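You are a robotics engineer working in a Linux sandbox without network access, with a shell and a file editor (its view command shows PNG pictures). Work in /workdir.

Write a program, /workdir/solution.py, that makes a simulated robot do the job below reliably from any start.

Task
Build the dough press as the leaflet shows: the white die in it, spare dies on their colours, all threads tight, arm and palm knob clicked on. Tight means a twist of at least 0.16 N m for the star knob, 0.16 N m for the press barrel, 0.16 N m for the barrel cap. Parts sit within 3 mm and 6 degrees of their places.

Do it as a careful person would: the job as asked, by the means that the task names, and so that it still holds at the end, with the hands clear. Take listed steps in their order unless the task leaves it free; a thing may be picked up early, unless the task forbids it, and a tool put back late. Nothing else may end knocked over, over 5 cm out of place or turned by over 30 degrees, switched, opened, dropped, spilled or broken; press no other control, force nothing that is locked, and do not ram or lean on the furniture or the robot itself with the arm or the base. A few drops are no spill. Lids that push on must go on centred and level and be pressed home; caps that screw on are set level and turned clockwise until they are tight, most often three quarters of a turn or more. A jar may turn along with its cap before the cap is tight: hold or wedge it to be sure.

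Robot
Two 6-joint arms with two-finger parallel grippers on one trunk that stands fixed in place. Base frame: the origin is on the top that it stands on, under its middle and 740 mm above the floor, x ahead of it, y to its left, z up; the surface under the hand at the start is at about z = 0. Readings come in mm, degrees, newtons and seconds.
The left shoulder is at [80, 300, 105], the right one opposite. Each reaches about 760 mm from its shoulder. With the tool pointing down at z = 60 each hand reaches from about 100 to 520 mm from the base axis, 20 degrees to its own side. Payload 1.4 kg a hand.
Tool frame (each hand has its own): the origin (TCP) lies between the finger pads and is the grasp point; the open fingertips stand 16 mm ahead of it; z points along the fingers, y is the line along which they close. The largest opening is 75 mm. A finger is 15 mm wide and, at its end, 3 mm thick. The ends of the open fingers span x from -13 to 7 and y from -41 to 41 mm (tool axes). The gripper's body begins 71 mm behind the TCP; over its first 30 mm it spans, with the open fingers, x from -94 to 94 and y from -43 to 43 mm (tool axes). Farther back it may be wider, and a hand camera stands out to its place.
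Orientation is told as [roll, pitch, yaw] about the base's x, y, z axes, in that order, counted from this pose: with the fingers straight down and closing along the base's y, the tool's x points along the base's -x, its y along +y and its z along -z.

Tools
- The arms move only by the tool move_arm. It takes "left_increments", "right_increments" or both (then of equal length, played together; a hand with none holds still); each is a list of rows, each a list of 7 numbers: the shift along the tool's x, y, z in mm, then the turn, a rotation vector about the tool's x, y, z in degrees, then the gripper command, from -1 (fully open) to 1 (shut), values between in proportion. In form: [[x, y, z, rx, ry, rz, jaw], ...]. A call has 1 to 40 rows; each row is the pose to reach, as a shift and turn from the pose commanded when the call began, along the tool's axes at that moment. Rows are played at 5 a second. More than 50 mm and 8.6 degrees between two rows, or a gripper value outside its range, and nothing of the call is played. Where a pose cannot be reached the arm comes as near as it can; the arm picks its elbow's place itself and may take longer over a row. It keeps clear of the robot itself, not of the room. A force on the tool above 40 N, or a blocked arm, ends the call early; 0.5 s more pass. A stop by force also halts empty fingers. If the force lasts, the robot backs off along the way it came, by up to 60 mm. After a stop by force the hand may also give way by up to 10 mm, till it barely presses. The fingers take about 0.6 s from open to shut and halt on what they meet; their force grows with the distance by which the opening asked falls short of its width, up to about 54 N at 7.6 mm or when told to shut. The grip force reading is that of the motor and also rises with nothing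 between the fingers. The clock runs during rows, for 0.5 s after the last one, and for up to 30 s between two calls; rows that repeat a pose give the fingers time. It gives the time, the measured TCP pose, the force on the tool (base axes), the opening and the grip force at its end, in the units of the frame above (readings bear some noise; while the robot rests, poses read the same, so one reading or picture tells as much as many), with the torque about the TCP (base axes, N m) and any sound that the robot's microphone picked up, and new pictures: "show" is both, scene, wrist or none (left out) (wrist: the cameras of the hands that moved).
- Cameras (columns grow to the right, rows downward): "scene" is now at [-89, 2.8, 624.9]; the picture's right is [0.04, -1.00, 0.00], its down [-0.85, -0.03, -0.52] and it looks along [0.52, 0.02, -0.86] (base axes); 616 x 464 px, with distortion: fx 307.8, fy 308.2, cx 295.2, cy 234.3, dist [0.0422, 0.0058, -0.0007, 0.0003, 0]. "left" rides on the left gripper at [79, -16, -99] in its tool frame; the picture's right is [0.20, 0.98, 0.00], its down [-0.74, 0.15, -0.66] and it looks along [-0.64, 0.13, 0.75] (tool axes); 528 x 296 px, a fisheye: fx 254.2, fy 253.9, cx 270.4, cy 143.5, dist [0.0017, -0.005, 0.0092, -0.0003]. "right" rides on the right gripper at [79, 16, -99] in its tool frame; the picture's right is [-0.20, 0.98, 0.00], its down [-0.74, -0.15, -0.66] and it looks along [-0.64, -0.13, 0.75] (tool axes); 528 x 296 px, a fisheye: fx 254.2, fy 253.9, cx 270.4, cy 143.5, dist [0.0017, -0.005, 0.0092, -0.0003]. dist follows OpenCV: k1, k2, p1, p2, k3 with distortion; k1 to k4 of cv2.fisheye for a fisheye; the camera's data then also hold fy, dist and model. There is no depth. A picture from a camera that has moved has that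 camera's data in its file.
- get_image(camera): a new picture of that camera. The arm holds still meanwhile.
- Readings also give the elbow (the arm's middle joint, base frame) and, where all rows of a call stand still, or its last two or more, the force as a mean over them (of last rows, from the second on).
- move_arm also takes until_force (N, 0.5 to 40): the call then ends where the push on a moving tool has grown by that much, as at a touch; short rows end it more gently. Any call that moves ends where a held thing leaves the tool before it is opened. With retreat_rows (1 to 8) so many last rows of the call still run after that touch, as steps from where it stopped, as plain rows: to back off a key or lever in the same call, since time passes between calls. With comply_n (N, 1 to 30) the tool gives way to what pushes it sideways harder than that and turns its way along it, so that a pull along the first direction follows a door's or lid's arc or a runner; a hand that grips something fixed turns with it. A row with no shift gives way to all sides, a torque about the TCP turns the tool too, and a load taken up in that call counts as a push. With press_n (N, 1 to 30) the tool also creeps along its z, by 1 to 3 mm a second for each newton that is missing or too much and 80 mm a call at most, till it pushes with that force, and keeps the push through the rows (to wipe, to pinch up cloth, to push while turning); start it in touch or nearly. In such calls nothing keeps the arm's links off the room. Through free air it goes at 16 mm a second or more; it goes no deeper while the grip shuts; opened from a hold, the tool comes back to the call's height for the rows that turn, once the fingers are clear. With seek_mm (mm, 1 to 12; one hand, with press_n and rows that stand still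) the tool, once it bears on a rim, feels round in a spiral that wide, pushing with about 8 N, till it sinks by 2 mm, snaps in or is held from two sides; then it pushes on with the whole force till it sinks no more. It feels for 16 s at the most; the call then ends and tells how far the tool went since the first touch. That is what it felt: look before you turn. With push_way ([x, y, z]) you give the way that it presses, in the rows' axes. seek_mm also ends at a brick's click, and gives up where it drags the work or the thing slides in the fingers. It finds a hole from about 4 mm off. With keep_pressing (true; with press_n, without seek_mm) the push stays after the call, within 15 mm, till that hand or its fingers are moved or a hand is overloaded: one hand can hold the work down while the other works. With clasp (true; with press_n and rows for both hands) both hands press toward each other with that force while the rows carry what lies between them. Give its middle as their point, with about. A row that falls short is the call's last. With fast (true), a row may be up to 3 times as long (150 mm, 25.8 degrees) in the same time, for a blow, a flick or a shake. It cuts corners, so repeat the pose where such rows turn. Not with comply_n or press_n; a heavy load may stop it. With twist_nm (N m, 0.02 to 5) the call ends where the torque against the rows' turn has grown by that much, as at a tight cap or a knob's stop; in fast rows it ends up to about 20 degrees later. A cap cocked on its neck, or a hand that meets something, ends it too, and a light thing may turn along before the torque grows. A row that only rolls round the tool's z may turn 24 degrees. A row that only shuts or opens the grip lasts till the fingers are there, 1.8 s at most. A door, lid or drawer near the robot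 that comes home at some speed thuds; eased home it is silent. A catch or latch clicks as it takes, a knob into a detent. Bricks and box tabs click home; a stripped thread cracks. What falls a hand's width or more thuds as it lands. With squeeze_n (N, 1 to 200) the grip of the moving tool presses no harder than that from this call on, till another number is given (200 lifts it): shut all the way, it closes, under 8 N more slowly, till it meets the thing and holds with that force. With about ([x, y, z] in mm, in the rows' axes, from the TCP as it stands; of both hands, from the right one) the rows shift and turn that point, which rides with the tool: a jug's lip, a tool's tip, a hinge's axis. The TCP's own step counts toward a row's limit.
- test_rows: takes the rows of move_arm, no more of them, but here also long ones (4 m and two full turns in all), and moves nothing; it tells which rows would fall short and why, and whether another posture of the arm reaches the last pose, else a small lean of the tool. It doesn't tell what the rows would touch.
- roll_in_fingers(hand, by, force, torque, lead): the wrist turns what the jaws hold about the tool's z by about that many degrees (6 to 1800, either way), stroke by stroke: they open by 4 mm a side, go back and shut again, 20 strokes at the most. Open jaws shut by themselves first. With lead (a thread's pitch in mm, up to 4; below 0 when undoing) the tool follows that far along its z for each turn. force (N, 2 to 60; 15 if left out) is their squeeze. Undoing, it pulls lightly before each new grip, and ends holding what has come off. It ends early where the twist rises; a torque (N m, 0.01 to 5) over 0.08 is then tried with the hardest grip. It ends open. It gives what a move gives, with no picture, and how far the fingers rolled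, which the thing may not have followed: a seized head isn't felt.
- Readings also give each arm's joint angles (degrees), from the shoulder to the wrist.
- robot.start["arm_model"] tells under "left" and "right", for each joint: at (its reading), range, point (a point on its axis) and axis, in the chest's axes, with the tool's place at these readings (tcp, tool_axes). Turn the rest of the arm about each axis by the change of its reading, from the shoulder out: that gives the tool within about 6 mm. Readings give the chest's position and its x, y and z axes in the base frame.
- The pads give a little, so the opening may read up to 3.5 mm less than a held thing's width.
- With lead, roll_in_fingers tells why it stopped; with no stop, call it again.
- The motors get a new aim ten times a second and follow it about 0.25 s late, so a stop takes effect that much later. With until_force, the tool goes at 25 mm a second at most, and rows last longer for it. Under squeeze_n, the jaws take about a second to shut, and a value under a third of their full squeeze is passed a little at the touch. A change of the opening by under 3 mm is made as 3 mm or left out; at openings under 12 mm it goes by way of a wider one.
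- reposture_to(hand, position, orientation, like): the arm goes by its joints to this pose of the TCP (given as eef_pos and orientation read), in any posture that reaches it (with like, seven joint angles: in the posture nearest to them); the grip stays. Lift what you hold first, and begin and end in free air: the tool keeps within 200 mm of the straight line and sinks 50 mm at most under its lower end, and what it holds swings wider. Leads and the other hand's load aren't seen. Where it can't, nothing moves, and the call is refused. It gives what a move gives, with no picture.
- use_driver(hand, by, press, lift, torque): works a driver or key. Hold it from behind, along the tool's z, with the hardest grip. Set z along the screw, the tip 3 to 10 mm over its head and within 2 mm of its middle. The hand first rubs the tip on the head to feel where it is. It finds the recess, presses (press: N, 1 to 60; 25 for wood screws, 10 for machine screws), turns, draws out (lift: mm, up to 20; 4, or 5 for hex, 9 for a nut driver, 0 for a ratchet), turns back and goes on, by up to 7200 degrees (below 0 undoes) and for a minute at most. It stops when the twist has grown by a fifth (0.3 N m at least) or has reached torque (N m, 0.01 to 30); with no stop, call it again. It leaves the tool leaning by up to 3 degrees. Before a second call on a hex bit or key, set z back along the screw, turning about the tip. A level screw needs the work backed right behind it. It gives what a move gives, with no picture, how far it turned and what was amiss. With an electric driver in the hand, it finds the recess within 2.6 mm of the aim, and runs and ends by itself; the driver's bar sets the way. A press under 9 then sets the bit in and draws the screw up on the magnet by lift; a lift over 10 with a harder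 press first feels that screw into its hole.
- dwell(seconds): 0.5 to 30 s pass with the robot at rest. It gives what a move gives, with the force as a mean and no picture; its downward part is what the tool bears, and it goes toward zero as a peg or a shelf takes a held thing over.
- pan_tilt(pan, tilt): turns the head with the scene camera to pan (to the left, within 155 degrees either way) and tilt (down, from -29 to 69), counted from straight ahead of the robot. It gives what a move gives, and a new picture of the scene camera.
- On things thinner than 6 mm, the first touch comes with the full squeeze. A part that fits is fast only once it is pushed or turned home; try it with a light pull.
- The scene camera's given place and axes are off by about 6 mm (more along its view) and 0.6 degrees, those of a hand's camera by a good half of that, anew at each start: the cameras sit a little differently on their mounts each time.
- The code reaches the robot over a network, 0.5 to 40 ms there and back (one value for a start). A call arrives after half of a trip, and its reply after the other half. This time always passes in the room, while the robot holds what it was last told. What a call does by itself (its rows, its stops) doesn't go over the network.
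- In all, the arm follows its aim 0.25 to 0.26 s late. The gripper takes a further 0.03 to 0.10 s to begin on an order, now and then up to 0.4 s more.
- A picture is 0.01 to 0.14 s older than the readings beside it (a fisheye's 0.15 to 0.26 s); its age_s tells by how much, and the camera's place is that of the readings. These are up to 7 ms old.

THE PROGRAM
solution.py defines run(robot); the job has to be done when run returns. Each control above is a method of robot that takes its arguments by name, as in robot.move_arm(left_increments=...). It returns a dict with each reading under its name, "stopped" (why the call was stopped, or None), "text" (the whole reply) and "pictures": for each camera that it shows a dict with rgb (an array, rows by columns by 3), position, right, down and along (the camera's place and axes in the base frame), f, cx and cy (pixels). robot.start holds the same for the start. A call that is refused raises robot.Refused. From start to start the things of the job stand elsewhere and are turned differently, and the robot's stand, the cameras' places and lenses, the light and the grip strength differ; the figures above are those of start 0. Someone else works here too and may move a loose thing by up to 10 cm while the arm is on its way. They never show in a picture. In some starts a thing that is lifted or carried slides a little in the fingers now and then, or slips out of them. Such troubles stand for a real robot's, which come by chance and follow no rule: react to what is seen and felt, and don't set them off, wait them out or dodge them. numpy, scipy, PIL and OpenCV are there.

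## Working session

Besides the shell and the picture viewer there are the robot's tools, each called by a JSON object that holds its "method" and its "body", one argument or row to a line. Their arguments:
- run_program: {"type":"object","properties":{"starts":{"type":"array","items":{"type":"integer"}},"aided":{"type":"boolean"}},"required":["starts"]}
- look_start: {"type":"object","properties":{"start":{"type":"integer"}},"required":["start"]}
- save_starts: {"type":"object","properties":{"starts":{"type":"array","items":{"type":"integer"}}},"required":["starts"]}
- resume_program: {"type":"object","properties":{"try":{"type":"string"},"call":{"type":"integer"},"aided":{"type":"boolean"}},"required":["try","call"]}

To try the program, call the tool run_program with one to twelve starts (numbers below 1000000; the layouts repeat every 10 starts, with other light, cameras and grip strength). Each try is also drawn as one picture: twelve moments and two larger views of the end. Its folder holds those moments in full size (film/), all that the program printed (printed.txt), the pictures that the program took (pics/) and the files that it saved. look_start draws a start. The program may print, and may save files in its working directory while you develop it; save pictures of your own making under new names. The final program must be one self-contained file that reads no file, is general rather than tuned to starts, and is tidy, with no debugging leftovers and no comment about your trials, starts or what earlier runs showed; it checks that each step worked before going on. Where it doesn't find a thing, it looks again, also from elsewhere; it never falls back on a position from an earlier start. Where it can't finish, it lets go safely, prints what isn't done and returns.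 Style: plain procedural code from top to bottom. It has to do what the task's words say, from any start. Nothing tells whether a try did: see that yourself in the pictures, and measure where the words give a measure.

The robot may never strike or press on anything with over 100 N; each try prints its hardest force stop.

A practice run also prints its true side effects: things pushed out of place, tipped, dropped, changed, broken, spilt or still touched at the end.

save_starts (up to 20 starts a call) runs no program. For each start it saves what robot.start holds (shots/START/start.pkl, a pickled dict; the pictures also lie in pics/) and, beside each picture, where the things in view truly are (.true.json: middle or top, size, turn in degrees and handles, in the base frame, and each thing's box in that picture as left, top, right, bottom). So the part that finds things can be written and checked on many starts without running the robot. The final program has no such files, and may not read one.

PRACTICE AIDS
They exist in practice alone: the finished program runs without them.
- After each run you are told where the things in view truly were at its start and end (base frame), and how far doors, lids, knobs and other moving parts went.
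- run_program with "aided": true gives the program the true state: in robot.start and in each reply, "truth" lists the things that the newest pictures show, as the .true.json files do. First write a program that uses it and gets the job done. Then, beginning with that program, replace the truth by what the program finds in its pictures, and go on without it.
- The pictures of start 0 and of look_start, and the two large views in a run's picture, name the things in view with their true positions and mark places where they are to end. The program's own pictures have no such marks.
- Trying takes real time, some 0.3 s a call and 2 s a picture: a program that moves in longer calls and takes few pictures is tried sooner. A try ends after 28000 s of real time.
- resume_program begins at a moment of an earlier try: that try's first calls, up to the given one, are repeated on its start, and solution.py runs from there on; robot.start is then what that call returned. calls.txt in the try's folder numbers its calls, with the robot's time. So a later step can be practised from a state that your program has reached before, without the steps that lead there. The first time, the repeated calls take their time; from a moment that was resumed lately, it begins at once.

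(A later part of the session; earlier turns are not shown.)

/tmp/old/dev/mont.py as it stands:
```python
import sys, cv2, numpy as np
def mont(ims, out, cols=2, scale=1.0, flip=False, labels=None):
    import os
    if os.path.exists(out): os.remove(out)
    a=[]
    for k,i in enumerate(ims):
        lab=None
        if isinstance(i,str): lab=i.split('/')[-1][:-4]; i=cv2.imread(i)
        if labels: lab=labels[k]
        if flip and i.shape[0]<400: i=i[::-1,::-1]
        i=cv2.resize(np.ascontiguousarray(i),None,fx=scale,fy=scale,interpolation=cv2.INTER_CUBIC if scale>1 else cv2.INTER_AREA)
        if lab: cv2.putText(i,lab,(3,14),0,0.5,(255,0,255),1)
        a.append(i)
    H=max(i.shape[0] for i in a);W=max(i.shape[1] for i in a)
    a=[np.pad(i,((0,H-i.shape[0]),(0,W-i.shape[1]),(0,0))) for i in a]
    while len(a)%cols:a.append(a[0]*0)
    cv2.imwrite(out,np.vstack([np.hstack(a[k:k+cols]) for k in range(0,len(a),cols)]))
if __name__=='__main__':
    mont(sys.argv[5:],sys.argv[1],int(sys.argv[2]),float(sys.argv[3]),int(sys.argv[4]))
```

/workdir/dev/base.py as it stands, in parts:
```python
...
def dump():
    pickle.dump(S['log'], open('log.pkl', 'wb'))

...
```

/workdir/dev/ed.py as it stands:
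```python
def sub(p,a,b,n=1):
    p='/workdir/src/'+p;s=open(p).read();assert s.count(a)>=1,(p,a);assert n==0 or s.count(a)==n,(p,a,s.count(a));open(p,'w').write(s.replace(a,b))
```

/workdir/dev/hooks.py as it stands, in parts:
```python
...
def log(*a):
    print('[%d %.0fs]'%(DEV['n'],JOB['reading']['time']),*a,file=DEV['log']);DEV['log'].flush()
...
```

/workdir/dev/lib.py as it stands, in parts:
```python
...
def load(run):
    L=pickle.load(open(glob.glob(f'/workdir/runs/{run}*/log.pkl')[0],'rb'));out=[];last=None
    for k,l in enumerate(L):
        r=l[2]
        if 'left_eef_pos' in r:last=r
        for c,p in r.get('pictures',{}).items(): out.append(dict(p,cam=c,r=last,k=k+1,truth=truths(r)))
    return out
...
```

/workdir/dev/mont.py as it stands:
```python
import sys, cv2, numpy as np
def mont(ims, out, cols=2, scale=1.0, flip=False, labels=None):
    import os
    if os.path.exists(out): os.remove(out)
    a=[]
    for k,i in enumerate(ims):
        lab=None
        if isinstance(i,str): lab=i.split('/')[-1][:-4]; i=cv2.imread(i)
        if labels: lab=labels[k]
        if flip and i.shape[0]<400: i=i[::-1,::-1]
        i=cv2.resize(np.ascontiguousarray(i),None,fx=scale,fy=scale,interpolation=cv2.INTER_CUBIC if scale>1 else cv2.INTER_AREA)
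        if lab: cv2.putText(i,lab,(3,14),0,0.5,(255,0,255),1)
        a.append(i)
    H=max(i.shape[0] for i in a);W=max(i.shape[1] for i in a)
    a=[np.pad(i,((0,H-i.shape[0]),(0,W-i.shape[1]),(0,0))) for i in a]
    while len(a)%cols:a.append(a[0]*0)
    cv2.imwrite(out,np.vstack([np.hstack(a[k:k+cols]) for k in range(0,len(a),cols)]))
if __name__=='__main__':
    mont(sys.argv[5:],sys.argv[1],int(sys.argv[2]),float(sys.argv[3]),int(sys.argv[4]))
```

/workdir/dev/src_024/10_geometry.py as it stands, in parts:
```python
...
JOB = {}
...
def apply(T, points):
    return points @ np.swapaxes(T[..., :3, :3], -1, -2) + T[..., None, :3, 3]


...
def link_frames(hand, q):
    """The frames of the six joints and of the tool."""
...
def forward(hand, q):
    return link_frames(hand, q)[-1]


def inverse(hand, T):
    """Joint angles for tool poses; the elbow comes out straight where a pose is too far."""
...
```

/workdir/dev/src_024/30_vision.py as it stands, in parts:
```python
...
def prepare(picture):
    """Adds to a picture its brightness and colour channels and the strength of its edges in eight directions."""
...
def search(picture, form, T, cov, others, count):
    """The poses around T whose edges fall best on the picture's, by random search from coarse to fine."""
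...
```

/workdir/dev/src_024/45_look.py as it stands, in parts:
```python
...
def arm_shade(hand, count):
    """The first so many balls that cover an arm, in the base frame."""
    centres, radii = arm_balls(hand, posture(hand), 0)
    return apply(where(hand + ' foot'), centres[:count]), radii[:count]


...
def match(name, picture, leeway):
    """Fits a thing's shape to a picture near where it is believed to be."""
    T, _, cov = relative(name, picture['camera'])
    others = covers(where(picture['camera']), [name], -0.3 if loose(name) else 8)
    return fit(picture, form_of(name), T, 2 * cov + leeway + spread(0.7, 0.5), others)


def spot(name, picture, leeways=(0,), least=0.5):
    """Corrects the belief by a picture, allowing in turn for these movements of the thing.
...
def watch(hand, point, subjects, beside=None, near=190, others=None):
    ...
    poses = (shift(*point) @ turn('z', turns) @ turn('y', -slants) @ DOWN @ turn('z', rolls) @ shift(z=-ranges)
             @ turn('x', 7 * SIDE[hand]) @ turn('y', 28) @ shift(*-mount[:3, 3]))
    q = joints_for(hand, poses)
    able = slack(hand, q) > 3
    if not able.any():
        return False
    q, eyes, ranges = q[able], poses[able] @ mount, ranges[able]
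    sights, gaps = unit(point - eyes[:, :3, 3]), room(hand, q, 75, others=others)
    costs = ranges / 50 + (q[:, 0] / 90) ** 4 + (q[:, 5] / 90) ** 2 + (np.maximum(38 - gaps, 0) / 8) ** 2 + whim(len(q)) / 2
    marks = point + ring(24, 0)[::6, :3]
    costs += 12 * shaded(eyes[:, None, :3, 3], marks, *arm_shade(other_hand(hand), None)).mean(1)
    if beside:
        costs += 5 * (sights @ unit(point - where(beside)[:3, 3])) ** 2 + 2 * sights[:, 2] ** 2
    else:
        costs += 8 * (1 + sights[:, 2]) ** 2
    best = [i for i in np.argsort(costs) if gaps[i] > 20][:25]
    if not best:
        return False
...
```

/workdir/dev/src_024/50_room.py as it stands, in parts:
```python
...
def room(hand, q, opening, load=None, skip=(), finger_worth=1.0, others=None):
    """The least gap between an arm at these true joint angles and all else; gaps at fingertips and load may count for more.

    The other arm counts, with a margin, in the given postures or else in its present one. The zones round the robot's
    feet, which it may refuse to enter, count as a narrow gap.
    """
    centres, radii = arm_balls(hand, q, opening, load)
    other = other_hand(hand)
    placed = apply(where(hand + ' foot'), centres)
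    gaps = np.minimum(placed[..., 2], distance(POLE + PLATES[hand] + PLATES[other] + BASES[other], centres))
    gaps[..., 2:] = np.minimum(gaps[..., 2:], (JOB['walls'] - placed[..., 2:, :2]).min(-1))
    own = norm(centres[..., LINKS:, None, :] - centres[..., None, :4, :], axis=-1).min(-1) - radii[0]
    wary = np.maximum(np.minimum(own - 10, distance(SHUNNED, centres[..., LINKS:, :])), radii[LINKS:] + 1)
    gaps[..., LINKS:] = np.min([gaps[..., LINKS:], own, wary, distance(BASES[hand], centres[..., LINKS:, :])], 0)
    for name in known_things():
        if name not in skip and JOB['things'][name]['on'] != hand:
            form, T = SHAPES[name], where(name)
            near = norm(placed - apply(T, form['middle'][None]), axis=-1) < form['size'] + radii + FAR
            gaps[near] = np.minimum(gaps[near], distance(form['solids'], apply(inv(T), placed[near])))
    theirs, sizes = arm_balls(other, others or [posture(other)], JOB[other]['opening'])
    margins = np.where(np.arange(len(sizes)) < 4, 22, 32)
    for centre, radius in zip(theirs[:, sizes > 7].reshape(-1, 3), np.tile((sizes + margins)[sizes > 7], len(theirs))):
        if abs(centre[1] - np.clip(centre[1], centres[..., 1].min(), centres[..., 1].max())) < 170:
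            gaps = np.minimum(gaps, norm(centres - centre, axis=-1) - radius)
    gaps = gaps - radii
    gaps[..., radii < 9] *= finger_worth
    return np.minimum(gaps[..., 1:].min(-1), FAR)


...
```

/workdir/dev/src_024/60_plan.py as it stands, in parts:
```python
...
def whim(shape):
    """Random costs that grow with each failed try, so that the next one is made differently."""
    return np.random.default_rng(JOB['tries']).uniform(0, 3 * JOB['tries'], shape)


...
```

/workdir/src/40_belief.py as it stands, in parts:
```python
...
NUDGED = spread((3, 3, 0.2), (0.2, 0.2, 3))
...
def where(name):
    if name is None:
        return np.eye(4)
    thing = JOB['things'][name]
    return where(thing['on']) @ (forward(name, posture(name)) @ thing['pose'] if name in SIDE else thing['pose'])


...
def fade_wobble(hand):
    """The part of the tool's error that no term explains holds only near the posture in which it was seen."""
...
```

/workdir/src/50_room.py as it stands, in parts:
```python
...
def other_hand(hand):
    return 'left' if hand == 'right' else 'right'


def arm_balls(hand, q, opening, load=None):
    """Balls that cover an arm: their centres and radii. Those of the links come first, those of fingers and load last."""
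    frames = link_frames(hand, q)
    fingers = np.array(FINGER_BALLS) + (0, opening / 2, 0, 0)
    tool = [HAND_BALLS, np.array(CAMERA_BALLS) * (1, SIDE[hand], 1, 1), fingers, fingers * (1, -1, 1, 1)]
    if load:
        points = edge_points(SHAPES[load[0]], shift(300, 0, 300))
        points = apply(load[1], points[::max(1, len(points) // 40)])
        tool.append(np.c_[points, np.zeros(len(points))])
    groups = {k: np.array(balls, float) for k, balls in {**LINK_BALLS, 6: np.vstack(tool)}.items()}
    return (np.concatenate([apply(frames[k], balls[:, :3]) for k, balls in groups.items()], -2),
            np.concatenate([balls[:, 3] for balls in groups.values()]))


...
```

```bash
cd /workdir/dev; grep -n "arm_balls\|arm_shade\|foot" ../src/*.py | cut -c1-190; cat ../src/60_plan.py
```

```text
../src/40_belief.py:53:    """The true joint angles. The readings' origin is off too, which is told as a shift of the arm's foot."""
../src/40_belief.py:54:    arm, foot = JOB[hand], where(hand + ' foot')
../src/40_belief.py:56:    return inverse(hand, inv(foot) @ forward(hand, inverse(hand, foot @ forward(hand, arm['motors'])) + bends))
../src/40_belief.py:159:        foot = shift(60, 300 * SIDE[hand])
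../src/40_belief.py:160:        believe(hand + ' foot', foot @ turn('y', -0.7) @ inv(foot), adjoint(foot) @ spread(60, (0.4, 0.5, 0)) @ adjoint(foot).T)
../src/40_belief.py:161:        believe(hand, np.eye(4), WOBBLE, hand + ' foot')
../src/40_belief.py:165:        rows = slice(JOB[hand]['rows'].start, JOB['things'][hand + ' foot']['rows'].stop)
../src/45_look.py:3:def arm_shade(hand, count):
../src/45_look.py:5:    centres, radii = arm_balls(hand, posture(hand), 0)
../src/45_look.py:6:    return apply(where(hand + ' foot'), centres[:count]), radii[:count]
../src/45_look.py:14:    centres, radii = map(np.concatenate, zip(*(arm_shade(hand, LINKS if hand == camera else BULK) for hand in SIDE)))
../src/45_look.py:65:    costs += 12 * shaded(eyes[:, None, :3, 3], marks, *arm_shade(other_hand(hand), None)).mean(1)
../src/50_room.py:29:def arm_balls(hand, q, opening, load=None):
../src/50_room.py:53:    centres, radii = arm_balls(hand, q, opening, load)
../src/50_room.py:54:    centres, other = apply(where(hand + ' foot'), centres), other_hand(hand)
../src/50_room.py:65:    theirs, sizes = arm_balls(other, others or [posture(other)], JOB[other]['opening'])
../src/50_room.py:66:    theirs, margins = apply(where(other + ' foot'), theirs), np.where(np.arange(len(sizes)) < 4, 22, 32)
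../src/50_room.py:77:    return inverse(hand, inv(where(hand + ' foot')) @ T @ inv(JOB['things'][hand]['pose']))
../src/60_plan.py:138:        footprint = apply(rest, edge_points(SHAPES[name], shift(100, 0, -3000) @ rest))[:, :2]
../src/60_plan.py:139:        least = gaps[tuple(middles[:, :, None] + np.unique(np.round(footprint / 6).astype(int), axis=0).T[:, None])].min(1)
# ---------------------------------------------------------------- choosing grips
# A grip is the tool's pose in the part's frame. Round parts may be taken from any side and set down in any turn.

def grips(heights, depth, tilts, width, headings=(0,), x=0.0, seating=0.0):
    """Grips whose pads meet the part at these heights, so far ahead of the TCP, with the tool tilted about its closing line."""
    return [{'pose': shift(x, 0, height) @ turn('z', heading) @ turn('y', -tilt) @ DOWN @ shift(z=-depth), 'depth': depth,
             'width': width, 'cost': (tilt / 25) ** 2, 'seating': seating}
            for height, tilt, heading in itertools.product(heights, tilts, headings)]


BARRED = 1000.0
ARM_RING = 90.0
MILD = (-40, -30, -20, -10, 0, 10, 20, 30, 40)
STEEP = MILD + (-75, -62, -50, 50, 62, 75)
ACROSS_AXIS = (-88, -75, -68, -62, -55, 55, 62, 68, 75, 88)
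GRIPS = {**dict.fromkeys([*POCKETS, 'white die'], grips([9], 12.5, MILD, 46) + grips([10], 11.5, MILD, 46, seating=2)),
         'cleaning pin': grips([48], 5, STEEP, 13) + grips([48], 13, ACROSS_AXIS, 13, seating=2),
         'drip cup': grips([22], 5, STEEP, 52),
         'press arm': grips([8], 11.5, MILD, 31.6, (0, 180))
         + grips([8], 11.5, MILD[::2], 66, np.add.outer((0, 180), (-50, -25, 0, 25, 50)).ravel(), ARM_RING, BARRED),
         'star knob': grips([14], 9.5, STEEP, 36), 'barrel': grips([45, 60], 2, STEEP + (88,), 53),
         'plunger': grips([88], 4, STEEP, 9.8) + grips([68], 4, (-10, -5, 0, 5, 10), 9.8, seating=BARRED)
         + grips([88], 11, ACROSS_AXIS, 9.8, seating=2),
         'barrel cap': grips([10, 12], 10, STEEP, 60), 'palm knob': grips([23.5], 8, STEEP, 40)}

# Each part: what it goes on, its place there, the rims on its way (their height above that place, and how far the part
# must sink past them to count as in), and how it is made fast.
STEPS = {**{name: ('stand', shift(x, POCKET_ROW, POCKET_FLOOR), [(4, 1.3)], 'laid') for name, x in POCKETS.items()},
         'cleaning pin': ('stand', shift(*PIN_BLOCK, 17.5), [(20.5, 2.5)], 'laid'),
         'drip cup': ('stand', shift(*PRESS_AXIS, POCKET_FLOOR), [(4, 1.8)], 'laid'),
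         'press arm': ('stand', shift(*POST, 95), [(25, 2.5), (10.3, 2.5)], 'clicked'),
         'star knob': ('stand', shift(*POST, 107), [(13, 2)], 'screwed'),
         'white die': ('press arm', shift(ARM_RING, 0, 14.8), [(4.9, 1.5)], 'laid'),
         'barrel': ('press arm', shift(ARM_RING, 0, 12.4), [(14.4, 2.5), (7.3, 0.8)], 'screwed'),
         'plunger': ('barrel', shift(z=14.4), [(70.6, 2.5)], 'laid'),
         'barrel cap': ('barrel', shift(z=73), [(45, 2.5), (12, 2)], 'screwed'),
         'palm knob': ('plunger', shift(z=101), [(14, 2)], 'clicked')}


def column(name, key):
    return np.array([grip[key] for grip in GRIPS[name]])


def turns_of(name, step):
    """The turns about its axis that make no difference to a part."""
    return np.zeros(1) if name == 'press arm' else np.arange(0, 360.0, step)


def hover(name):
    """The height over its seat at which a part is clear of all rims; the cap's hole lies deep in its skirt."""
    return STEPS[name][2][0][0] + (26 if name == 'barrel cap' else 14)


def wide(name):
    return min(75, column(name, 'width').max() + (45 if name == 'plunger' else 20))


def backed_off(name, grip):
    """The grip drawn back along the fingers till their tips are clear of the part; the plunger's rod may stay between them."""
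    points = apply(inv(grip), SHAPES[name]['edges'][::5, :3])
    ahead = np.where(abs(points[..., 0] + 10) < 45, points[..., 2], np.inf).min(-1)
    return grip @ shift(z=np.maximum(ahead - TIP - 16, -40 if name == 'plunger' else -np.inf))


def whim(shape):
    """Random costs that grow with each failed try, so that the next one is made differently."""
    return np.random.default_rng(JOB['tries']).uniform(0, 3 * JOB['tries'], shape)


def strain_of(hand, poses, opening, *skip):
    """What it costs to pass through tool poses, the first of them at the work; rows are choices.

    A hand that holds its part already may go a little nearer to the limits.
    """
    q = joints_for(hand, poses)
    spare, leeway = slack(hand, q).min(-1), 4 if load_of(hand) else 2
    costs = np.full(spare.shape, BARRED)
    able = spare > -leeway
    if able.any():
        q, spare = q[able], spare[able]
        gap = room(hand, q, opening, skip=skip, finger_worth=5, others=[PARKED]).min(-1)
        costs[able] = (BARRED * (gap < 4 - 3 * leeway) + (np.maximum(22 - gap, 0) / 7) ** 2
                       + (np.maximum(10 - spare, 0) / 5) ** 2 + 6 * np.maximum(-spare, 0)
                       + (q[:, 0, 5] / 90) ** 2 + ((q[:, 0, 4] - 90) / 45) ** 2 + (np.maximum(60 - q[:, 0, 2], 0) / 25) ** 2)
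    return costs


def handling_costs(hand, name, pose, grip, rise, sunk=0.0):
    """The cost of taking or leaving a part at these poses with these grips."""
    at = shift(z=sunk) @ pose @ grip
    away = shift(z=sunk) @ pose @ backed_off(name, grip)
    return strain_of(hand, np.stack([at, (at + away) / 2, away, shift(z=rise) @ at], -3), wide(name), name)


def cloth_risk(name, tool):
    """How much nearer than 16 mm the napkin is to the fingertips or to what lies between them."""
    tips = np.array([(x, y * wide(name) / 2, TIP) for x in (-6, 6) for y in (-1, -0.7, 0, 0.7, 1)])
    return np.maximum(16 - napkin_gap(apply(tool, tips)).min(-1), 0)


def taking_costs(hand, name, pose):
    """For each grip and each side of the part."""
    grip = turn('z', turns_of(name, 15)) @ column(name, 'pose')[:, None]
    return handling_costs(hand, name, pose, grip, 30) + column(name, 'cost')[:, None] + cloth_risk(name, pose @ grip)


def seat_of(name):
    parent, seat = STEPS[name][:2]
    return where(parent) @ seat


def seating_costs(hand, name, grip):
    """For each of these grips and each turn of the part on its seat.

    An arm is less steady when it reaches far, and a thread needs room to be turned clockwise.
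    """
    fastening = STEPS[name][3]
    seats = seat_of(name) @ turn('z', turns_of(name, 10))
    costs = handling_costs(hand, name, seats, grip[:, None], hover(name), 2.5 if fastening == 'laid' else 0.5)
    costs += (max(norm(seats[0, :2, 3] - (60, 300 * SIDE[hand])) - 400, 0) / 30) ** 2
    if fastening == 'screwed':
        turning = strain_of(hand, (seats @ grip[:, None])[:, :, None], wide(name), name)
        stroke = np.cumprod([np.roll(turning, k, 1) < 12 for k in range(1, 10)], 0).sum(0)
        costs = costs + 0.5 * (9 - stroke) + BARRED * (stroke < 4)
    return costs


def free_places(name, lying=False):
    """Level places where a part can stand or lie for a while, the roomiest first."""
    x, y = np.mgrid[40:570:6.0, -350:510:6.0]
    height, edge = support(x, y)
    points = np.stack([x, y, height + 6], -1)
    gaps = np.min([clearance(points, [name]), distance(TRUNK['solids'], points) - 30, napkin_gap(points) - 20,
                   norm(points - middle_of('holder'), axis=-1) - 22, np.where(edge < 7, 0, FAR)], 0)
    middles = np.mgrid[15:len(x) - 15:2, 15:len(x.T) - 15:2].reshape(2, -1)
    places, rests = [], resting_poses(name, lying)[::2]
    for rest in rests[(lean(rests) > 80) == lying]:
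        footprint = apply(rest, edge_points(SHAPES[name], shift(100, 0, -3000) @ rest))[:, :2]
        least = gaps[tuple(middles[:, :, None] + np.unique(np.round(footprint / 6).astype(int), axis=0).T[:, None])].min(1)
        merit = np.where(least > 16, least - 0.05 * abs(y[tuple(middles)] - where('stand')[1, 3] + 100), -BARRED)
        for _ in range(4 if lying else 14):
            if merit.max() > -BARRED:
                i, j = middles[:, merit.argmax()]
                merit[norm(middles.T - (i, j), axis=1) < 9] = -BARRED
                places.append(shift(x[i, j], y[i, j], height[i, j]) @ rest)
    return places


def meets_body(hand, name, grip):
    """Whether the robot would stop short of a grip, or of places close by, to keep clear of itself."""
    arm, at, margin = JOB[hand], where(name) @ grip, max(0, 9 - 3 * JOB['tries'])
    q = joints_for(hand, np.array([where(name) @ backed_off(name, grip), *(shift(*dots(margin, 0, count=4).T) @ at), shift(z=30) @ at]))
    q = q - bend_terms(hand, q[1], 0) @ arm['bends']
    poses = forward(hand, np.r_[np.linspace(arm['command'], PARKED, 10)[:-1], np.linspace(PARKED, q[0], 14)[:-1], q])
    rows = np.c_[untwist(inv(poses[0]) @ poses[1:]), np.full(len(poses) - 1, 1 - wide(name) / 37.5)]
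    return "robot's body" in act('test_rows', **{hand + '_increments': rows.tolist()})['text']


def plan(name):
    """The hand and grip with which to take a part, and the place to set it down if it has to be taken anew (else None)."""
    pose, sides = where(name), turns_of(name, 15)
    taking = {hand: taking_costs(hand, name, pose) + whim((len(GRIPS[name]), 1)) + whim(len(sides)) for hand in SIDE}
    seating = {hand: seating_costs(hand, name, column(name, 'pose')).min(1) + column(name, 'cost') + column(name, 'seating')
               for hand in SIDE}
    choices = [(taking[hand] + seating[hand][:, None], hand, None) for hand in SIDE]
    for lying, fair in [(False, 10)] * (name != 'cleaning pin') + [(True, BARRED)]:
        for place in free_places(name, lying) if min(costs.min() for costs, _, _ in choices) > fair else []:
            there = {hand: taking_costs(hand, name, place).min(1) for hand in SIDE}
            onward = min((there[hand] + seating[hand]).min() for hand in SIDE)
            detour = 8 + 0.005 * norm((place - pose)[:2, 3])
            choices += [(taking[hand] + there[hand][:, None] + onward + detour, hand, place) for hand in SIDE]
    for _ in range(40):
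        costs, hand, place = min(choices, key=lambda choice: choice[0].min())
        if costs.min() >= BARRED:
            break
        style, side = np.unravel_index(costs.argmin(), costs.shape)
        grip = {**GRIPS[name][style], 'pose': turn('z', sides[side]) @ GRIPS[name][style]['pose']}
        if not meets_body(hand, name, grip['pose']):
            return hand, grip, place
        for costs, other, _ in choices:
            costs[style, side] += BARRED * (other == hand)
    raise RuntimeError('found no grip for the %s' % name)
```

```bash
cd /workdir/dev; cat > e1.py <<'E'
from ed import sub
sub('50_room.py','''    frames = link_frames(hand, q)
    fingers''','''    frames = link_frames(hand, inverse(hand, where(hand + ' foot') @ forward(hand, q)))
    fingers''')
sub('50_room.py',"    centres, other = apply(where(hand + ' foot'), centres), other_hand(hand)\n","    other = other_hand(hand)\n")
sub('50_room.py',"    theirs, margins = apply(where(other + ' foot'), theirs), np.where(","    margins = np.where(")
sub('45_look.py','''    """The first so many balls that cover an arm, in the base frame."""''','''    """The first so many balls that cover an arm."""''')
sub('45_look.py',"return apply(where(hand + ' foot'), centres[:count]), radii[:count]","return centres[:count], radii[:count]")
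sub('45_look.py','''    costs = ranges / 50 + (q[:, 0] / 90) ** 4 + (q[:, 5] / 90) ** 2 + (np.maximum(38 - gaps, 0) / 8) ** 2 + whim(len(q)) / 2
''','''    wanted = 36 + 6 * np.sqrt(np.diag(JOB['cov'])[JOB[hand]['rows']][:6].max())
    costs = ranges / 50 + (q[:, 0] / 90) ** 4 + (q[:, 5] / 90) ** 2 + (np.maximum(wanted - gaps, 0) / 8) ** 2 + whim(len(q)) / 2
''')
E
python3 e1.py; OMP_NUM_THREADS=1 python3 r10.py 9 247 249 224 | cut -c1-150; cat sim.py | head -80
```

```text
247 009 right True False m 0.84 s 1.9 [ 0.4 -0.1 -0.1 -3.8  1.3 -4.8] [-14.   5.  -3.] 0.6s
247 011 right True True m 0.82 s 1.2 [ 0.4  0.2 -0.1 -4.3  1.6 -5.2] [-18.   5.   3.] 0.6s
247 014 left True True m 0.80 s 3.2 [ 0.3 -0.4 -0.2 -8.3  2.1 -0.2] [-32.  -2.  -1.] 0.5s
247 016 left True True m 0.81 s 1.4 [ 0.8  0.  -0.4 -8.5  2.2  0.3] [-34.  -0.  -1.] 0.6s
249 009 right True False m 0.80 s 1.3 [0.1 0.  0.1 4.6 0.2 2.2] [22. -3. -6.] 0.6s
249 011 right True True m 0.75 s 1.3 [-0.   0.2  0.1  4.8  0.4  1.7] [21. -1. -3.] 0.5s
249 014 left True True m 0.89 s 0.5 [-0.1 -0.1 -0.  -1.7 -0.2  2.1] [-5.  3. -3.] 0.5s
249 016 left True True m 0.85 s 0.4 [ 0.1 -0.1 -0.  -1.9 -0.1  2.2] [-7.  3. -1.] 0.5s
224 009 right True True m 0.75 s 1.6 [-0.  -0.2 -0.1 -1.8 -1.  -5. ] [-5.  1. -3.] 0.5s
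224 011 right True True m 0.74 s 2.3 [-0.4  0.2  0.1 -2.1 -1.6 -5.5] [-5.  1. -0.] 0.5s
224 014 left True True m 0.83 s 1.2 [ 0.3  0.   0.   1.3  2.2 -3.1] [ 8. -7. -4.] 0.5s
224 016 left True True m 0.83 s 1.0 [ 0.5  0.1  0.2  1.2  2.  -2.9] [ 8. -5. -2.] 0.5s
"""dry run of solution.py (dev build) with a simple kinematic world and oracle vision (finds crashes / logic errors): sim.py layout"""
import sys,pickle,os,numpy as np
i=int(sys.argv[1]);SV,ST,LTS=pickle.load(open('/tmp/ds.pkl','rb'));L=LTS[i]
R=pickle.load(open(f'/workdir/shots/{i}/start.pkl','rb'));os.makedirs(f'/tmp/dry{i}',exist_ok=True);os.chdir(f'/tmp/dry{i}')
src=open('/workdir/solution.py').read()
G={};exec(compile(src,'solution.py','exec'),G)
for k in 'shift turn twist untwist inv norm apply forward inverse DOWN SHAPES STEPS SIDE JOB LAG spread angle lean true_pose GRIPS PITCHES Rotation'.split(): globals()[k]=G[k]
HEAD={1:-123,2:-170,3:-46,4:73,5:12,6:79,7:45,8:-66,9:120};W={}
L.setdefault('white die',dict(centre=[553,441,6],yaw=0,size=[46,46,12]));L.setdefault('green die',dict(centre=[521,532,6],yaw=0,size=[46,46,12]));L.setdefault('leaflet',dict(centre=[560,100,0],yaw=-90))
for n,t in L.items():
    if n in SHAPES:
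        P=true_pose(n,t)
        if n=='cleaning pin':P=shift(*t['centre'][:2],8.5)
        if n=='barrel' and t.get('tilt',0)>45:P=shift(*t['centre'])@turn('z',HEAD[i])@turn('y',93)@shift(z=-42.5)
        W[n]=P
seat=lambda n:W[STEPS[n][0]]@STEPS[n][1]
class Robot:
    class Refused(Exception): pass
    def __init__(s):
        s.r=dict(R);s.start=dict(R);s.T={};s.q={};s.held={};s.left={};s.cam={};s.eye=G['given_pose'](R['pictures']['scene']);s.sp=R['pictures']['scene'];s.text=''
        for h in SIDE:
            a,b,c=R[h+'_orientation'];s.T[h]=shift(*R[h+'_eef_pos'])@turn('z',c)@turn('y',b)@turn('x',a)@DOWN;s.q[h]=inverse(h,s.T[h]);s.cam[h]=inv(s.T[h])@G['given_pose'](R['pictures'][h])
    def tool(s,h): return forward(h,s.q[h]+G['bend_terms'](h,s.q[h],inverse(h,s.T[h])-s.q[h])@G['BENDS'])
    def out(s,stopped=None,**k):
        for h in s.T: T=forward(h,s.q[h]);s.r[h+'_eef_pos']=T[:3,3].tolist();s.r[h+'_orientation']=Rotation.from_matrix((T@DOWN)[:3,:3]).as_euler('xyz',degrees=True).tolist()
        s.r.pop('pictures',0);t=s.text;s.text='';return dict(s.r,text=t,stopped=stopped,truth=[],**k)
    def move_arm(s,**k):
        stop=None
        for h in s.T:
            if h+'_increments' in k:
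                w=np.array(k[h+'_increments']);T0=s.T[h];s.r['time']+=.2*len(w)+.5;s.r[h+'_wrist_torque']=[0,0,0.05]
                st=untwist(inv(twist(np.r_[np.zeros((1,6)),w[:-1,:6]]))@twist(w[:,:6]));lim=3 if k.get('fast') else 1
                if norm(st[:,:3],axis=1).max()>50*lim or norm(st[:,3:],axis=1).max()>8.6*lim or abs(w[:,6]).max()>1: raise s.Refused('rows too long')
                for row in w:
                    s.T[h]=T0@twist(row[:6]);c=inverse(h,s.T[h]);before=s.tool(h);q0=s.q[h]
                    if h in s.held: c=c-G['lead_for'](h,s.q[h],0)
                    s.q[h]=np.clip(s.q[h],c-LAG,c+LAG)
                    if h in s.held:
                        n,g=s.held[h];d=inv(seat(n))@s.tool(h)@g;floor=0
                        if norm(d[:2,3])<12 and d[2,3]<30 and n in PITCHES:
                            s.left.setdefault(n,5.9);e=inv(before)@s.tool(h);r=angle(*(s.tool(h)@inv(before))[1::-1,0]);s.left[n]=s.left[n]+min(r,0)*PITCHES[n]/360;floor=max(s.left[n],0)
                            if s.left[n]<0:
                                s.r[h+'_wrist_torque']=[0,0,.6]
                                if 'twist_nm' in k: stop='the torque grew'
                        if norm(d[:2,3])<(40 if d[2,3]<0 else 12) and d[2,3]<floor and d[2,3]>-80 and (n,'near') in s.left:
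                            if d[2,3]<-8 and STEPS[n][3]=='clicked': s.text='heard: snap'
                            s.q[h]=s.q[h]+inverse(h,seat(n)@shift(z=floor)@inv(shift(*d[:3,3]))@d@inv(g))-inverse(h,s.tool(h))
                        if norm(d[:2,3])<5 and d[2,3]<20: s.left[n,'near']=1
                        W[n]=s.tool(h)@g
                        if stop: s.T[h]=forward(h,s.q[h]);break
                o=(1-w[-1,6])*37.5
                if o<1 and h not in s.held:
                    T=s.tool(h);c=[(norm(apply(inv(T)@W[n],np.array([g['pose']@[0,0,g['depth'],1]])[:,:3])[0]-(0,0,g['depth'])),n,g['width']) for n in GRIPS for g in GRIPS[n]];d,n,wd=min(c)
                    if d<8: s.held[h]=(n,inv(T)@W[n]);s.r[h+'_opening']=wd-1
                    else: s.r[h+'_opening']=0
                elif o>1:
                    s.r[h+'_opening']=o
                    if h in s.held:
                        n,g=s.held.pop(h);d=inv(seat(n))@W[n];yaw=turn('z',angle(d[1,0],d[0,0]))
                        if norm(d[:2,3])<9: W[n]=seat(n)@yaw@shift(z=max(0,s.left.get(n,0)))
                        else: W[n]=shift(*W[n][:2,3],G['support'](*W[n][:2,3])[0][0])@turn('z',angle(W[n][1,0],W[n][0,0]))
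        return s.out(stop)
    def reposture_to(s,hand,**k): s.T[hand]=forward(hand,s.q[hand]);s.r['time']+=1;return s.out()
    def test_rows(s,**k): return {'text':'ok'}
    def pan_tilt(s,**k): s.r['time']+=1;return s.out(pictures={'scene':s.sp})
    def get_image(s,camera): return {'pictures':{camera:R['pictures'][camera]},'text':'','stopped':None}
rb=Robot()
def eye(c): return rb.eye if c=='scene camera' else rb.tool(c.split()[0])@rb.cam[c.split()[0]]
def match(name,picture,leeway):
    c=picture['camera'];T,_,cov=G['relative'](name,c);form=G['form_of'](name)
    if name in SIDE: true=inv(rb.cam[name])
    else: true=inv(eye(c))@W[name]
    if len(G['visible'](picture,form,T,[]))<12: return None
    I=np.diag([9,9,9,4,4,4.]);d=untwist(inv(T)@true)
    if name in STEPS and name!='press arm': true=true@turn('z',-angle(*(inv(T)@true)[1::-1,0]));I[5,5]=0;d=untwist(inv(T)@true)
    st=d@inv(2*cov+leeway+spread(.7,.5))@d
    return {'pose':true,'information':I,'pull':np.zeros(6),'match':.9 if st<20 else .2,'amount':50,'strain':st,'pixels':np.zeros((1,2)),'hits':np.ones(1)}
def scan(picture,names):
    for n in names:
        if G['lost'](n) and n in W: G['believe'](n,W[n],spread((50,50,.5),(1,1,10)));G['learn'](n,picture['camera'],inv(eye(picture['camera']))@W[n],np.eye(6)/4)
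```

```bash
cd /workdir/dev; grep -n "TROUBLE" ../runs/024_start245/log.txt | head -3; awk '/>> fit_part red die/{f=1} f{print} /TROUBLE/{if(f)exit}' ../runs/024_start245/log.txt | grep -v "move \|want" | tail -32 | cut -c1-175; echo; awk '/>> fit_part white die/{f=1} f{print} /TROUBLE/{if(f)exit}' ../runs/024_start248/log.txt | grep -v "move \|spot stand\|spot press" | sed -n '8,48p' | cut -c1-175
```

```text
139:[56 99s] TROUBLE ('red die',) the red die is not in its place
164:[65 116s] TROUBLE ('red die',) found no grip for the red die
182:[67 124s] TROUBLE ('red die',) found no grip for the red die
[40 82s] spot red die right True m 0.65 n 44 s 0.8 d [-0.1 -0.2 -0.1 -0.1 -0.3  0. ] err [ 0.9  1.8 -1.2] tilt 1/1
[40 82s]   == STUDY red die [-0.1  1.4  3.6] tilt [-0.2 -1. ] sd [0.57, 0.5, 0.33] red die c=[190.0, 186.0, 23.0] yaw 117.0 tilt 1 (call 40)
[42 84s] spot stand right True m 0.67 n 518 s 0.2 d [ 0.   0.1  0.1 -0.   0.  -0. ] err [ 0.9 -0.   0.2] tilt 0/0
[42 84s] spot red die right True m 0.67 n 43 s 0.1 d [ 0.   0.   0.1 -0.1 -0.  -0. ] err [ 1.   1.4 -0.6] tilt 1/1
[42 84s]   == STUDY red die [0.2 1.3 4.1] tilt [ 0.6 -0. ] sd [0.63, 0.52, 0.34] red die c=[190.0, 186.0, 23.0] yaw 118.0 tilt 1 (call 42)
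[44 87s] spot stand left  True m 0.76 n 254 s 0.6 d [-0.1 -0.2 -0.1 -0.1  0.  -0. ] err [0.8 0.  0.2] tilt 0/0
[44 87s] spot red die left  True m 0.85 n 53 s 1.4 d [ 0.   0.3  0.2 -0.6 -0.1 -0. ] err [ 1.1  0.8 -0.5] tilt 1/2
[45 87s] spot stand right True m 0.65 n 509 s 0.2 d [-0.   0.1  0.1  0.   0.  -0. ] err [ 0.8 -0.   0.2] tilt 0/0
[45 87s] spot red die right True m 0.71 n 42 s 0.2 d [-0.   0.1  0.2  0.   0.  -0. ] err [ 1.1  0.8 -0.4] tilt 1/2
[45 87s]   == STUDY red die [-1.2 -1.5  3.4] tilt [-0.4  0.9] sd [0.35, 0.34, 0.31] red die c=[187.0, 188.0, 22.0] yaw 118.0 tilt 2 (call 45)
[47 89s] spot stand right True m 0.66 n 493 s 0.1 d [-0.1 -0.  -0.   0.   0.   0. ] err [ 0.8 -0.   0.2] tilt 0/0
[47 89s] spot red die right True m 0.60 n 25 s 0.3 d [-0.   0.   0.   0.   0.1 -0. ] err [ 1.1  0.9 -0.4] tilt 0/1
[47 89s]   == STUDY red die [-0.4 -0.5  1.3] tilt [ 0.5 -0. ] sd [0.47, 0.44, 0.35] red die c=[188.0, 187.0, 20.0] yaw 118.0 tilt 1 (call 47)
[47 89s] << feel_in red die left 50.0 4 1.3 
[48 91s] >> let_go red die left stand .
[50 94s] << let_go red die left stand . 
[50 94s] >> check_seat red die left
[51 94s] spot stand left  True m 0.80 n 354 s 0.4 d [-0.2 -0.4 -0.3 -0.1  0.1 -0. ] err [0.8 0.  0.2] tilt 0/0
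[51 94s] spot red die left  True m 0.87 n 67 s 0.1 d [-0.3  0.4  0.3  0.1 -0.1 -0. ] err [0.8 1.2 1. ] tilt 0/0
[52 94s] spot stand right True m 0.69 n 501 s 0.0 d [-0.  0. -0.  0.  0. -0.] err [0.8 0.  0.2] tilt 0/0
[52 94s] spot red die right True m 0.92 n 53 s 1.5 d [-0.9  0.1 -3.2 -4.  -2.7  0. ] err [ 0.2  2.4 -2.2] tilt 5/0
[52 94s]   == STUDY red die [-1.2 -0.4 -2.5] tilt [-4.8  0.1] sd [3.13, 2.26, 0.41] red die c=[189.0, 187.0, 18.0] yaw 118.0 tilt 0 (call 52)
[52 94s] >> watch left . . right camera
[53 99s] << watch left . . right camera True
[54 99s] spot stand left  True m 0.80 n 660 s 0.9 d [-0.7 -0.1 -0.8  0.   0.2  0.1] err [0.8 0.  0.2] tilt 0/0
[54 99s] spot red die left  True m 0.88 n 65 s 2.6 d [ 2.2 -1.4  1.1  3.1 -0.8  0. ] err [ 0.9 -0.2 -1.1] tilt 4/0
[55 99s] spot stand right True m 0.71 n 483 s 0.1 d [-0.   0.1 -0.  -0.   0.  -0. ] err [0.8 0.  0.2] tilt 0/0
[55 99s] spot red die right True m 0.91 n 51 s 3.2 d [ 0.2 -0.1 -1.1 -2.1  0.2  0. ] err [ 1.2 -0.2 -2. ] tilt 4/0
[56 99s] spot stand scene True m 0.81 n 645 s 0.4 d [-0.   0.1 -0.1 -0.   0.   0. ] err [0.8 0.1 0.2] tilt 0/0
[56 99s] spot red die scene True m 0.89 n 50 s 0.4 d [-0.1  0.2  0.1  0.   0.  -0. ] err [ 1.2 -0.  -2. ] tilt 4/0
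[56 99s]   == STUDY red die [ 1.3  0.7 -2.3] tilt [-4.3 -0.9] sd [0.4, 0.39, 0.37] red die c=[189.0, 187.0, 18.0] yaw 118.0 tilt 0 (call 56)
[56 99s] TROUBLE ('red die',) the red die is not in its place

[396 674s] >> grasp white die left .
[399 684s] spot white die left  True m 0.83 n 69 s 0.3 d [-0.  -0.6  1.1 -0.1 -0.4  0. ] err [ 0.4 -4.4  0.9] tilt 1/0
[404 690s] << grasp white die left . True
[405 692s] >> line_up white die left
[406 697s] >> watch right . . left camera
[407 701s] << watch right . . left camera True
[408 701s] spot white die left  True m 0.59 n 53 s 2.9 d [-1.3 -0.7  1.4 -1.2  3.6  0.2] err [-2.3 -1.4  2.7] tilt 3/1
[409 701s] spot white die right True m 0.61 n 56 s 13.6 d [ -5.   -3.4  -6.4   7.2 -13.2  -0. ] err [-8.3  2.2 -3.4] tilt 12/1
[409 701s]   == STUDY white die [-3.  -7.2 13.2] tilt [ -5.3 -10.1] sd [2.13, 2.88, 0.47] white die c=[261.0, 68.0, 132.0] yaw 44.0 tilt 1 (call 409)
[409 701s] << line_up white die left 30.0
[409 701s] >> feel_in white die left 30.0 4.9 1.5
[410 705s]       want [-0.   0.   7.9] got [-1.  -0.2  8.4] tilt [0.1 0.4] f 0 lead [-0.3  0.7 -0.6  0.4 -0.5 -0.3]
[411 705s] spot white die left  False m 0.56 n 65 s 5.0 d [ 0.  0. -0.  0. -0.  0.] err [-9.6  3.  -1.1] tilt 0/12
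[412 705s] spot white die right True m 0.72 n 66 s 11.3 d [ -0.5  -3.  -13.6  -1.8  -1.1   0. ] err [-12.3   2.1 -14.8] tilt 2/12
[412 705s]   == STUDY white die [ 0.9 -3.5 -5.2] tilt [-1.8  1.2] sd [2.37, 3.49, 0.5] white die c=[270.0, 64.0, 125.0] yaw 44.0 tilt 12 (call 412)
[413 707s] TROUBLE ('white die',) the left arm stopped: a pose was out of reach
```

```bash
cd /workdir/dev; cat > an11.py <<'E'
# collects two-camera studies of held parts from the logs
import glob,re,pickle
out=[]
for d in sorted(glob.glob('/workdir/runs/02[1-4]_*')+glob.glob('/workdir/runs/019_*')):
    L=open(d+'/log.txt').read().split('\n');s=int(d.split('start')[1]);cur=[]
    for l in L:
        m=re.match(r'\[(\d+) \d+s\] spot (.*?) (left |right|scene) (\w+) (m (\S+) n (\d+) s (\S+))? ?d \[(.*?)\]',l)
        if m: cur.append((int(m[1]),m[2],m[3].strip(),m[4],m[6],[float(x) for x in m[9].split()],l))
        elif '== STUDY' in l:
            name=re.search(r'STUDY (.*?) \[',l)[1];c=[x for x in cur if x[1]==name];cur=[]
            out.append((d,name,[x[0] for x in c]))
            for x in c:
                v=x[5]
                if max(map(abs,v[:3]))>3.5 or max(map(abs,v[3:5]))>6: print(s,x[6][:150])
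        elif 'move' in l: cur=[]
pickle.dump(out,open('/tmp/studies.pkl','wb'));print(len(out),sum(len(o[2])>1 for o in out))
E
python3 an11.py
```

```text
201 [41 77s] spot red die right True m 0.87 n 52 s 2.2 d [ 1.4  0.5 -4.2 -3.5  4.   0. ] err [-0.5 -0.2 -1.5] tilt 2/0
202 [83 142s] spot yellow die left  True m 0.67 n 50 s 8.7 d [ 0.4 -0.3  1.   6.7 -6.5  0. ] err [ 0.4 -0.9 -0.6] tilt 9/1
202 [87 145s] spot yellow die right True m 0.74 n 39 s 3.2 d [-0.3 -0.3  0.5 -6.9  5.9  0. ] err [ 0.5 -1.6 -0.2] tilt 8/6
202 [138 223s] spot blue die right True m 0.80 n 35 s 4.5 d [ 0.8  4.  -1.7 -8.4  3.7  0. ] err [-1.  -1.6  0.2] tilt 9/8
202 [343 532s] spot star knob right True m 0.87 n 18 s 1.5 d [-0.8  0.5  5.  -0.6  1.  -0.1] err [-0.7 -2.9  4.5] tilt 3/2
203 [350 531s] spot blue die right True m 0.83 n 42 s 3.1 d [ 3.4  2.1 -2.1  2.1  6.2  0. ] err [ 2.6  6.5 -1.4] tilt 6/6
203 [381 580s] spot blue die right True m 0.84 n 40 s 3.2 d [ 3.6 -1.4 -2.9  6.3  2.3  0. ] err [ 1.1  6.2 -1.3] tilt 6/5
210 [405 670s] spot star knob right True m 0.53 n 97 s 2.4 d [ 5.3 -0.6  1.8  2.5 -1.7  1.6] err [-0.6 -7.5  1.4] tilt 3/0
210 [406 670s] spot star knob left  True m 0.78 n 105 s 12.9 d [-3.8 -0.2 -2.2 -2.1  2.3  0.6] err [-1.5 -4.4 -0.8] tilt 0/0
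221 [488 940s] spot plunger left  True m 0.59 n 91 s 1.7 d [ 0.4 -4.   1.   3.2  2.  -0. ] err [ 2.9 -9.2  1.3] tilt 4/0
224 [387 706s] spot white die right True m 0.54 n 49 s 2.9 d [-0.9 -1.  -6.2  2.5 -2.9 -0. ] err [-3.2  7.4 -5.3] tilt 3/0
224 [541 979s] spot plunger right True m 0.50 n 99 s 2.7 d [4.6 1.4 0.8 2.  3.7 0. ] err [ 3.9 14.6 -0.3] tilt 5/2
224 [543 982s] spot plunger left  True m 0.84 n 83 s 8.0 d [-3.6  0.5  0.4 -1.1 -4.  -0. ] err [0.8 8.1 1.1] tilt 4/4
235 [154 335s] spot barrel cap left  True m 0.83 n 73 s 7.6 d [-3.8 -1.8 -1.8 -0.3 -0.2  0.1] err [-0.5 -1.5 -2.1] tilt 0/1
237 [113 305s] spot star knob right True m 0.68 n 60 s 16.1 d [ 0.7  3.5 -3.6 -0.2  0.1 -0.1] err [10.5 -9.3  0.4] tilt 1/0
237 [328 921s] spot palm knob left  True m 0.73 n 47 s 17.8 d [-8.9 11.3 13.2 -1.5  2.2 -0.1] err [-0.7 -9.8 11.9] tilt 2/1
248 [409 701s] spot white die right True m 0.61 n 56 s 13.6 d [ -5.   -3.4  -6.4   7.2 -13.2  -0. ] err [-8.3  2.2 -3.4] tilt 12/1
248 [412 705s] spot white die right True m 0.72 n 66 s 11.3 d [ -0.5  -3.  -13.6  -1.8  -1.1   0. ] err [-12.3   2.1 -14.8] tilt 2/12
248 [425 730s] spot white die left  True m 0.68 n 66 s 2.8 d [-5.1  0.5  0.6  1.  -6.4  0. ] err [ -4.4 -20.2 -14.1] tilt 6/13
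248 [426 730s] spot white die right True m 0.56 n 70 s 1.7 d [ 0.7  1.9  4.1 -1.7 -3.7 -0. ] err [ -6.  -18.9 -10.1] tilt 10/13
248 [429 734s] spot white die right True m 0.94 n 35 s 10.8 d [  2.    0.2 -12.2  -2.    7.2  -0. ] err [ -5.4 -16.7 -20.9] tilt 7/21
248 [438 745s] spot white die left  True m 0.63 n 52 s 0.7 d [-3.8 -2.1  0.5  0.2  0.2  0. ] err [-0.2 -6.2 -8.2] tilt 0/81
248 [441 751s] spot white die left  True m 0.73 n 49 s 9.0 d [ 2.3  2.2 -5.  -1.5 -0.   0.1] err [ -0.6  -3.1 -13. ] tilt 1/81
249 [127 227s] spot blue die left  True m 0.87 n 53 s 4.2 d [ 0.2  0.5  3.9 -0.5  0.8  0.5] err [-4.6 -7.5  3.1] tilt 1/0
667 549
```

```bash
cd /workdir/dev; cat > ds2.py <<'E'
from lib import *
import copy
from multiprocessing import Pool
S=[s for s in pickle.load(open('/tmp/studies.pkl','rb')) if len(s[2])==2 and not any(k in s[0] for k in('start237','start238','start230','start235'))]
def ld(d,n):
    J,r,p,T=pickle.load(open(f'{d}/v{n:03d}.pkl','rb'));return J,r,p,T
def one(s):
    d,name,(a,b)=s
    if 'start248' in d and a>409: return None
    J,r,p,T=ld(d,a);J2,r2,p2,T2=ld(d,b)
    if name not in T2 or T2[name]['n']<a or 'scene' in p2['camera']: return None
    JOB.clear();JOB.update({'fallen':set(),**J});JOB['reading']=r;JOB['tries']=0
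    fade_wobble(p2['camera'].split()[0])
    pics=[]
    for q in (p,p2):
        pic={**prepare(q),'camera':q['camera'],'arms':q['arms']};spot('stand',pic,(0,NUDGED))
        for o in ('press arm','barrel','plunger'):
            if o in JOB['done']: spot(o,pic)
    return dict(d=d[-3:],n=a,name=name,J=copy.deepcopy(dict(JOB)),pics=[p,p2],T=T2)
if __name__=='__main__':
    with Pool(2) as P: out=[o for o in P.map(one,S,8) if o]
    pickle.dump(out,open('/tmp/ds2.pkl','wb'));print(len(out))
E
time OMP_NUM_THREADS=1 python3 ds2.py
```

```text
503
real	2m0.362s
user	3m48.453s
sys	0m4.484s
```

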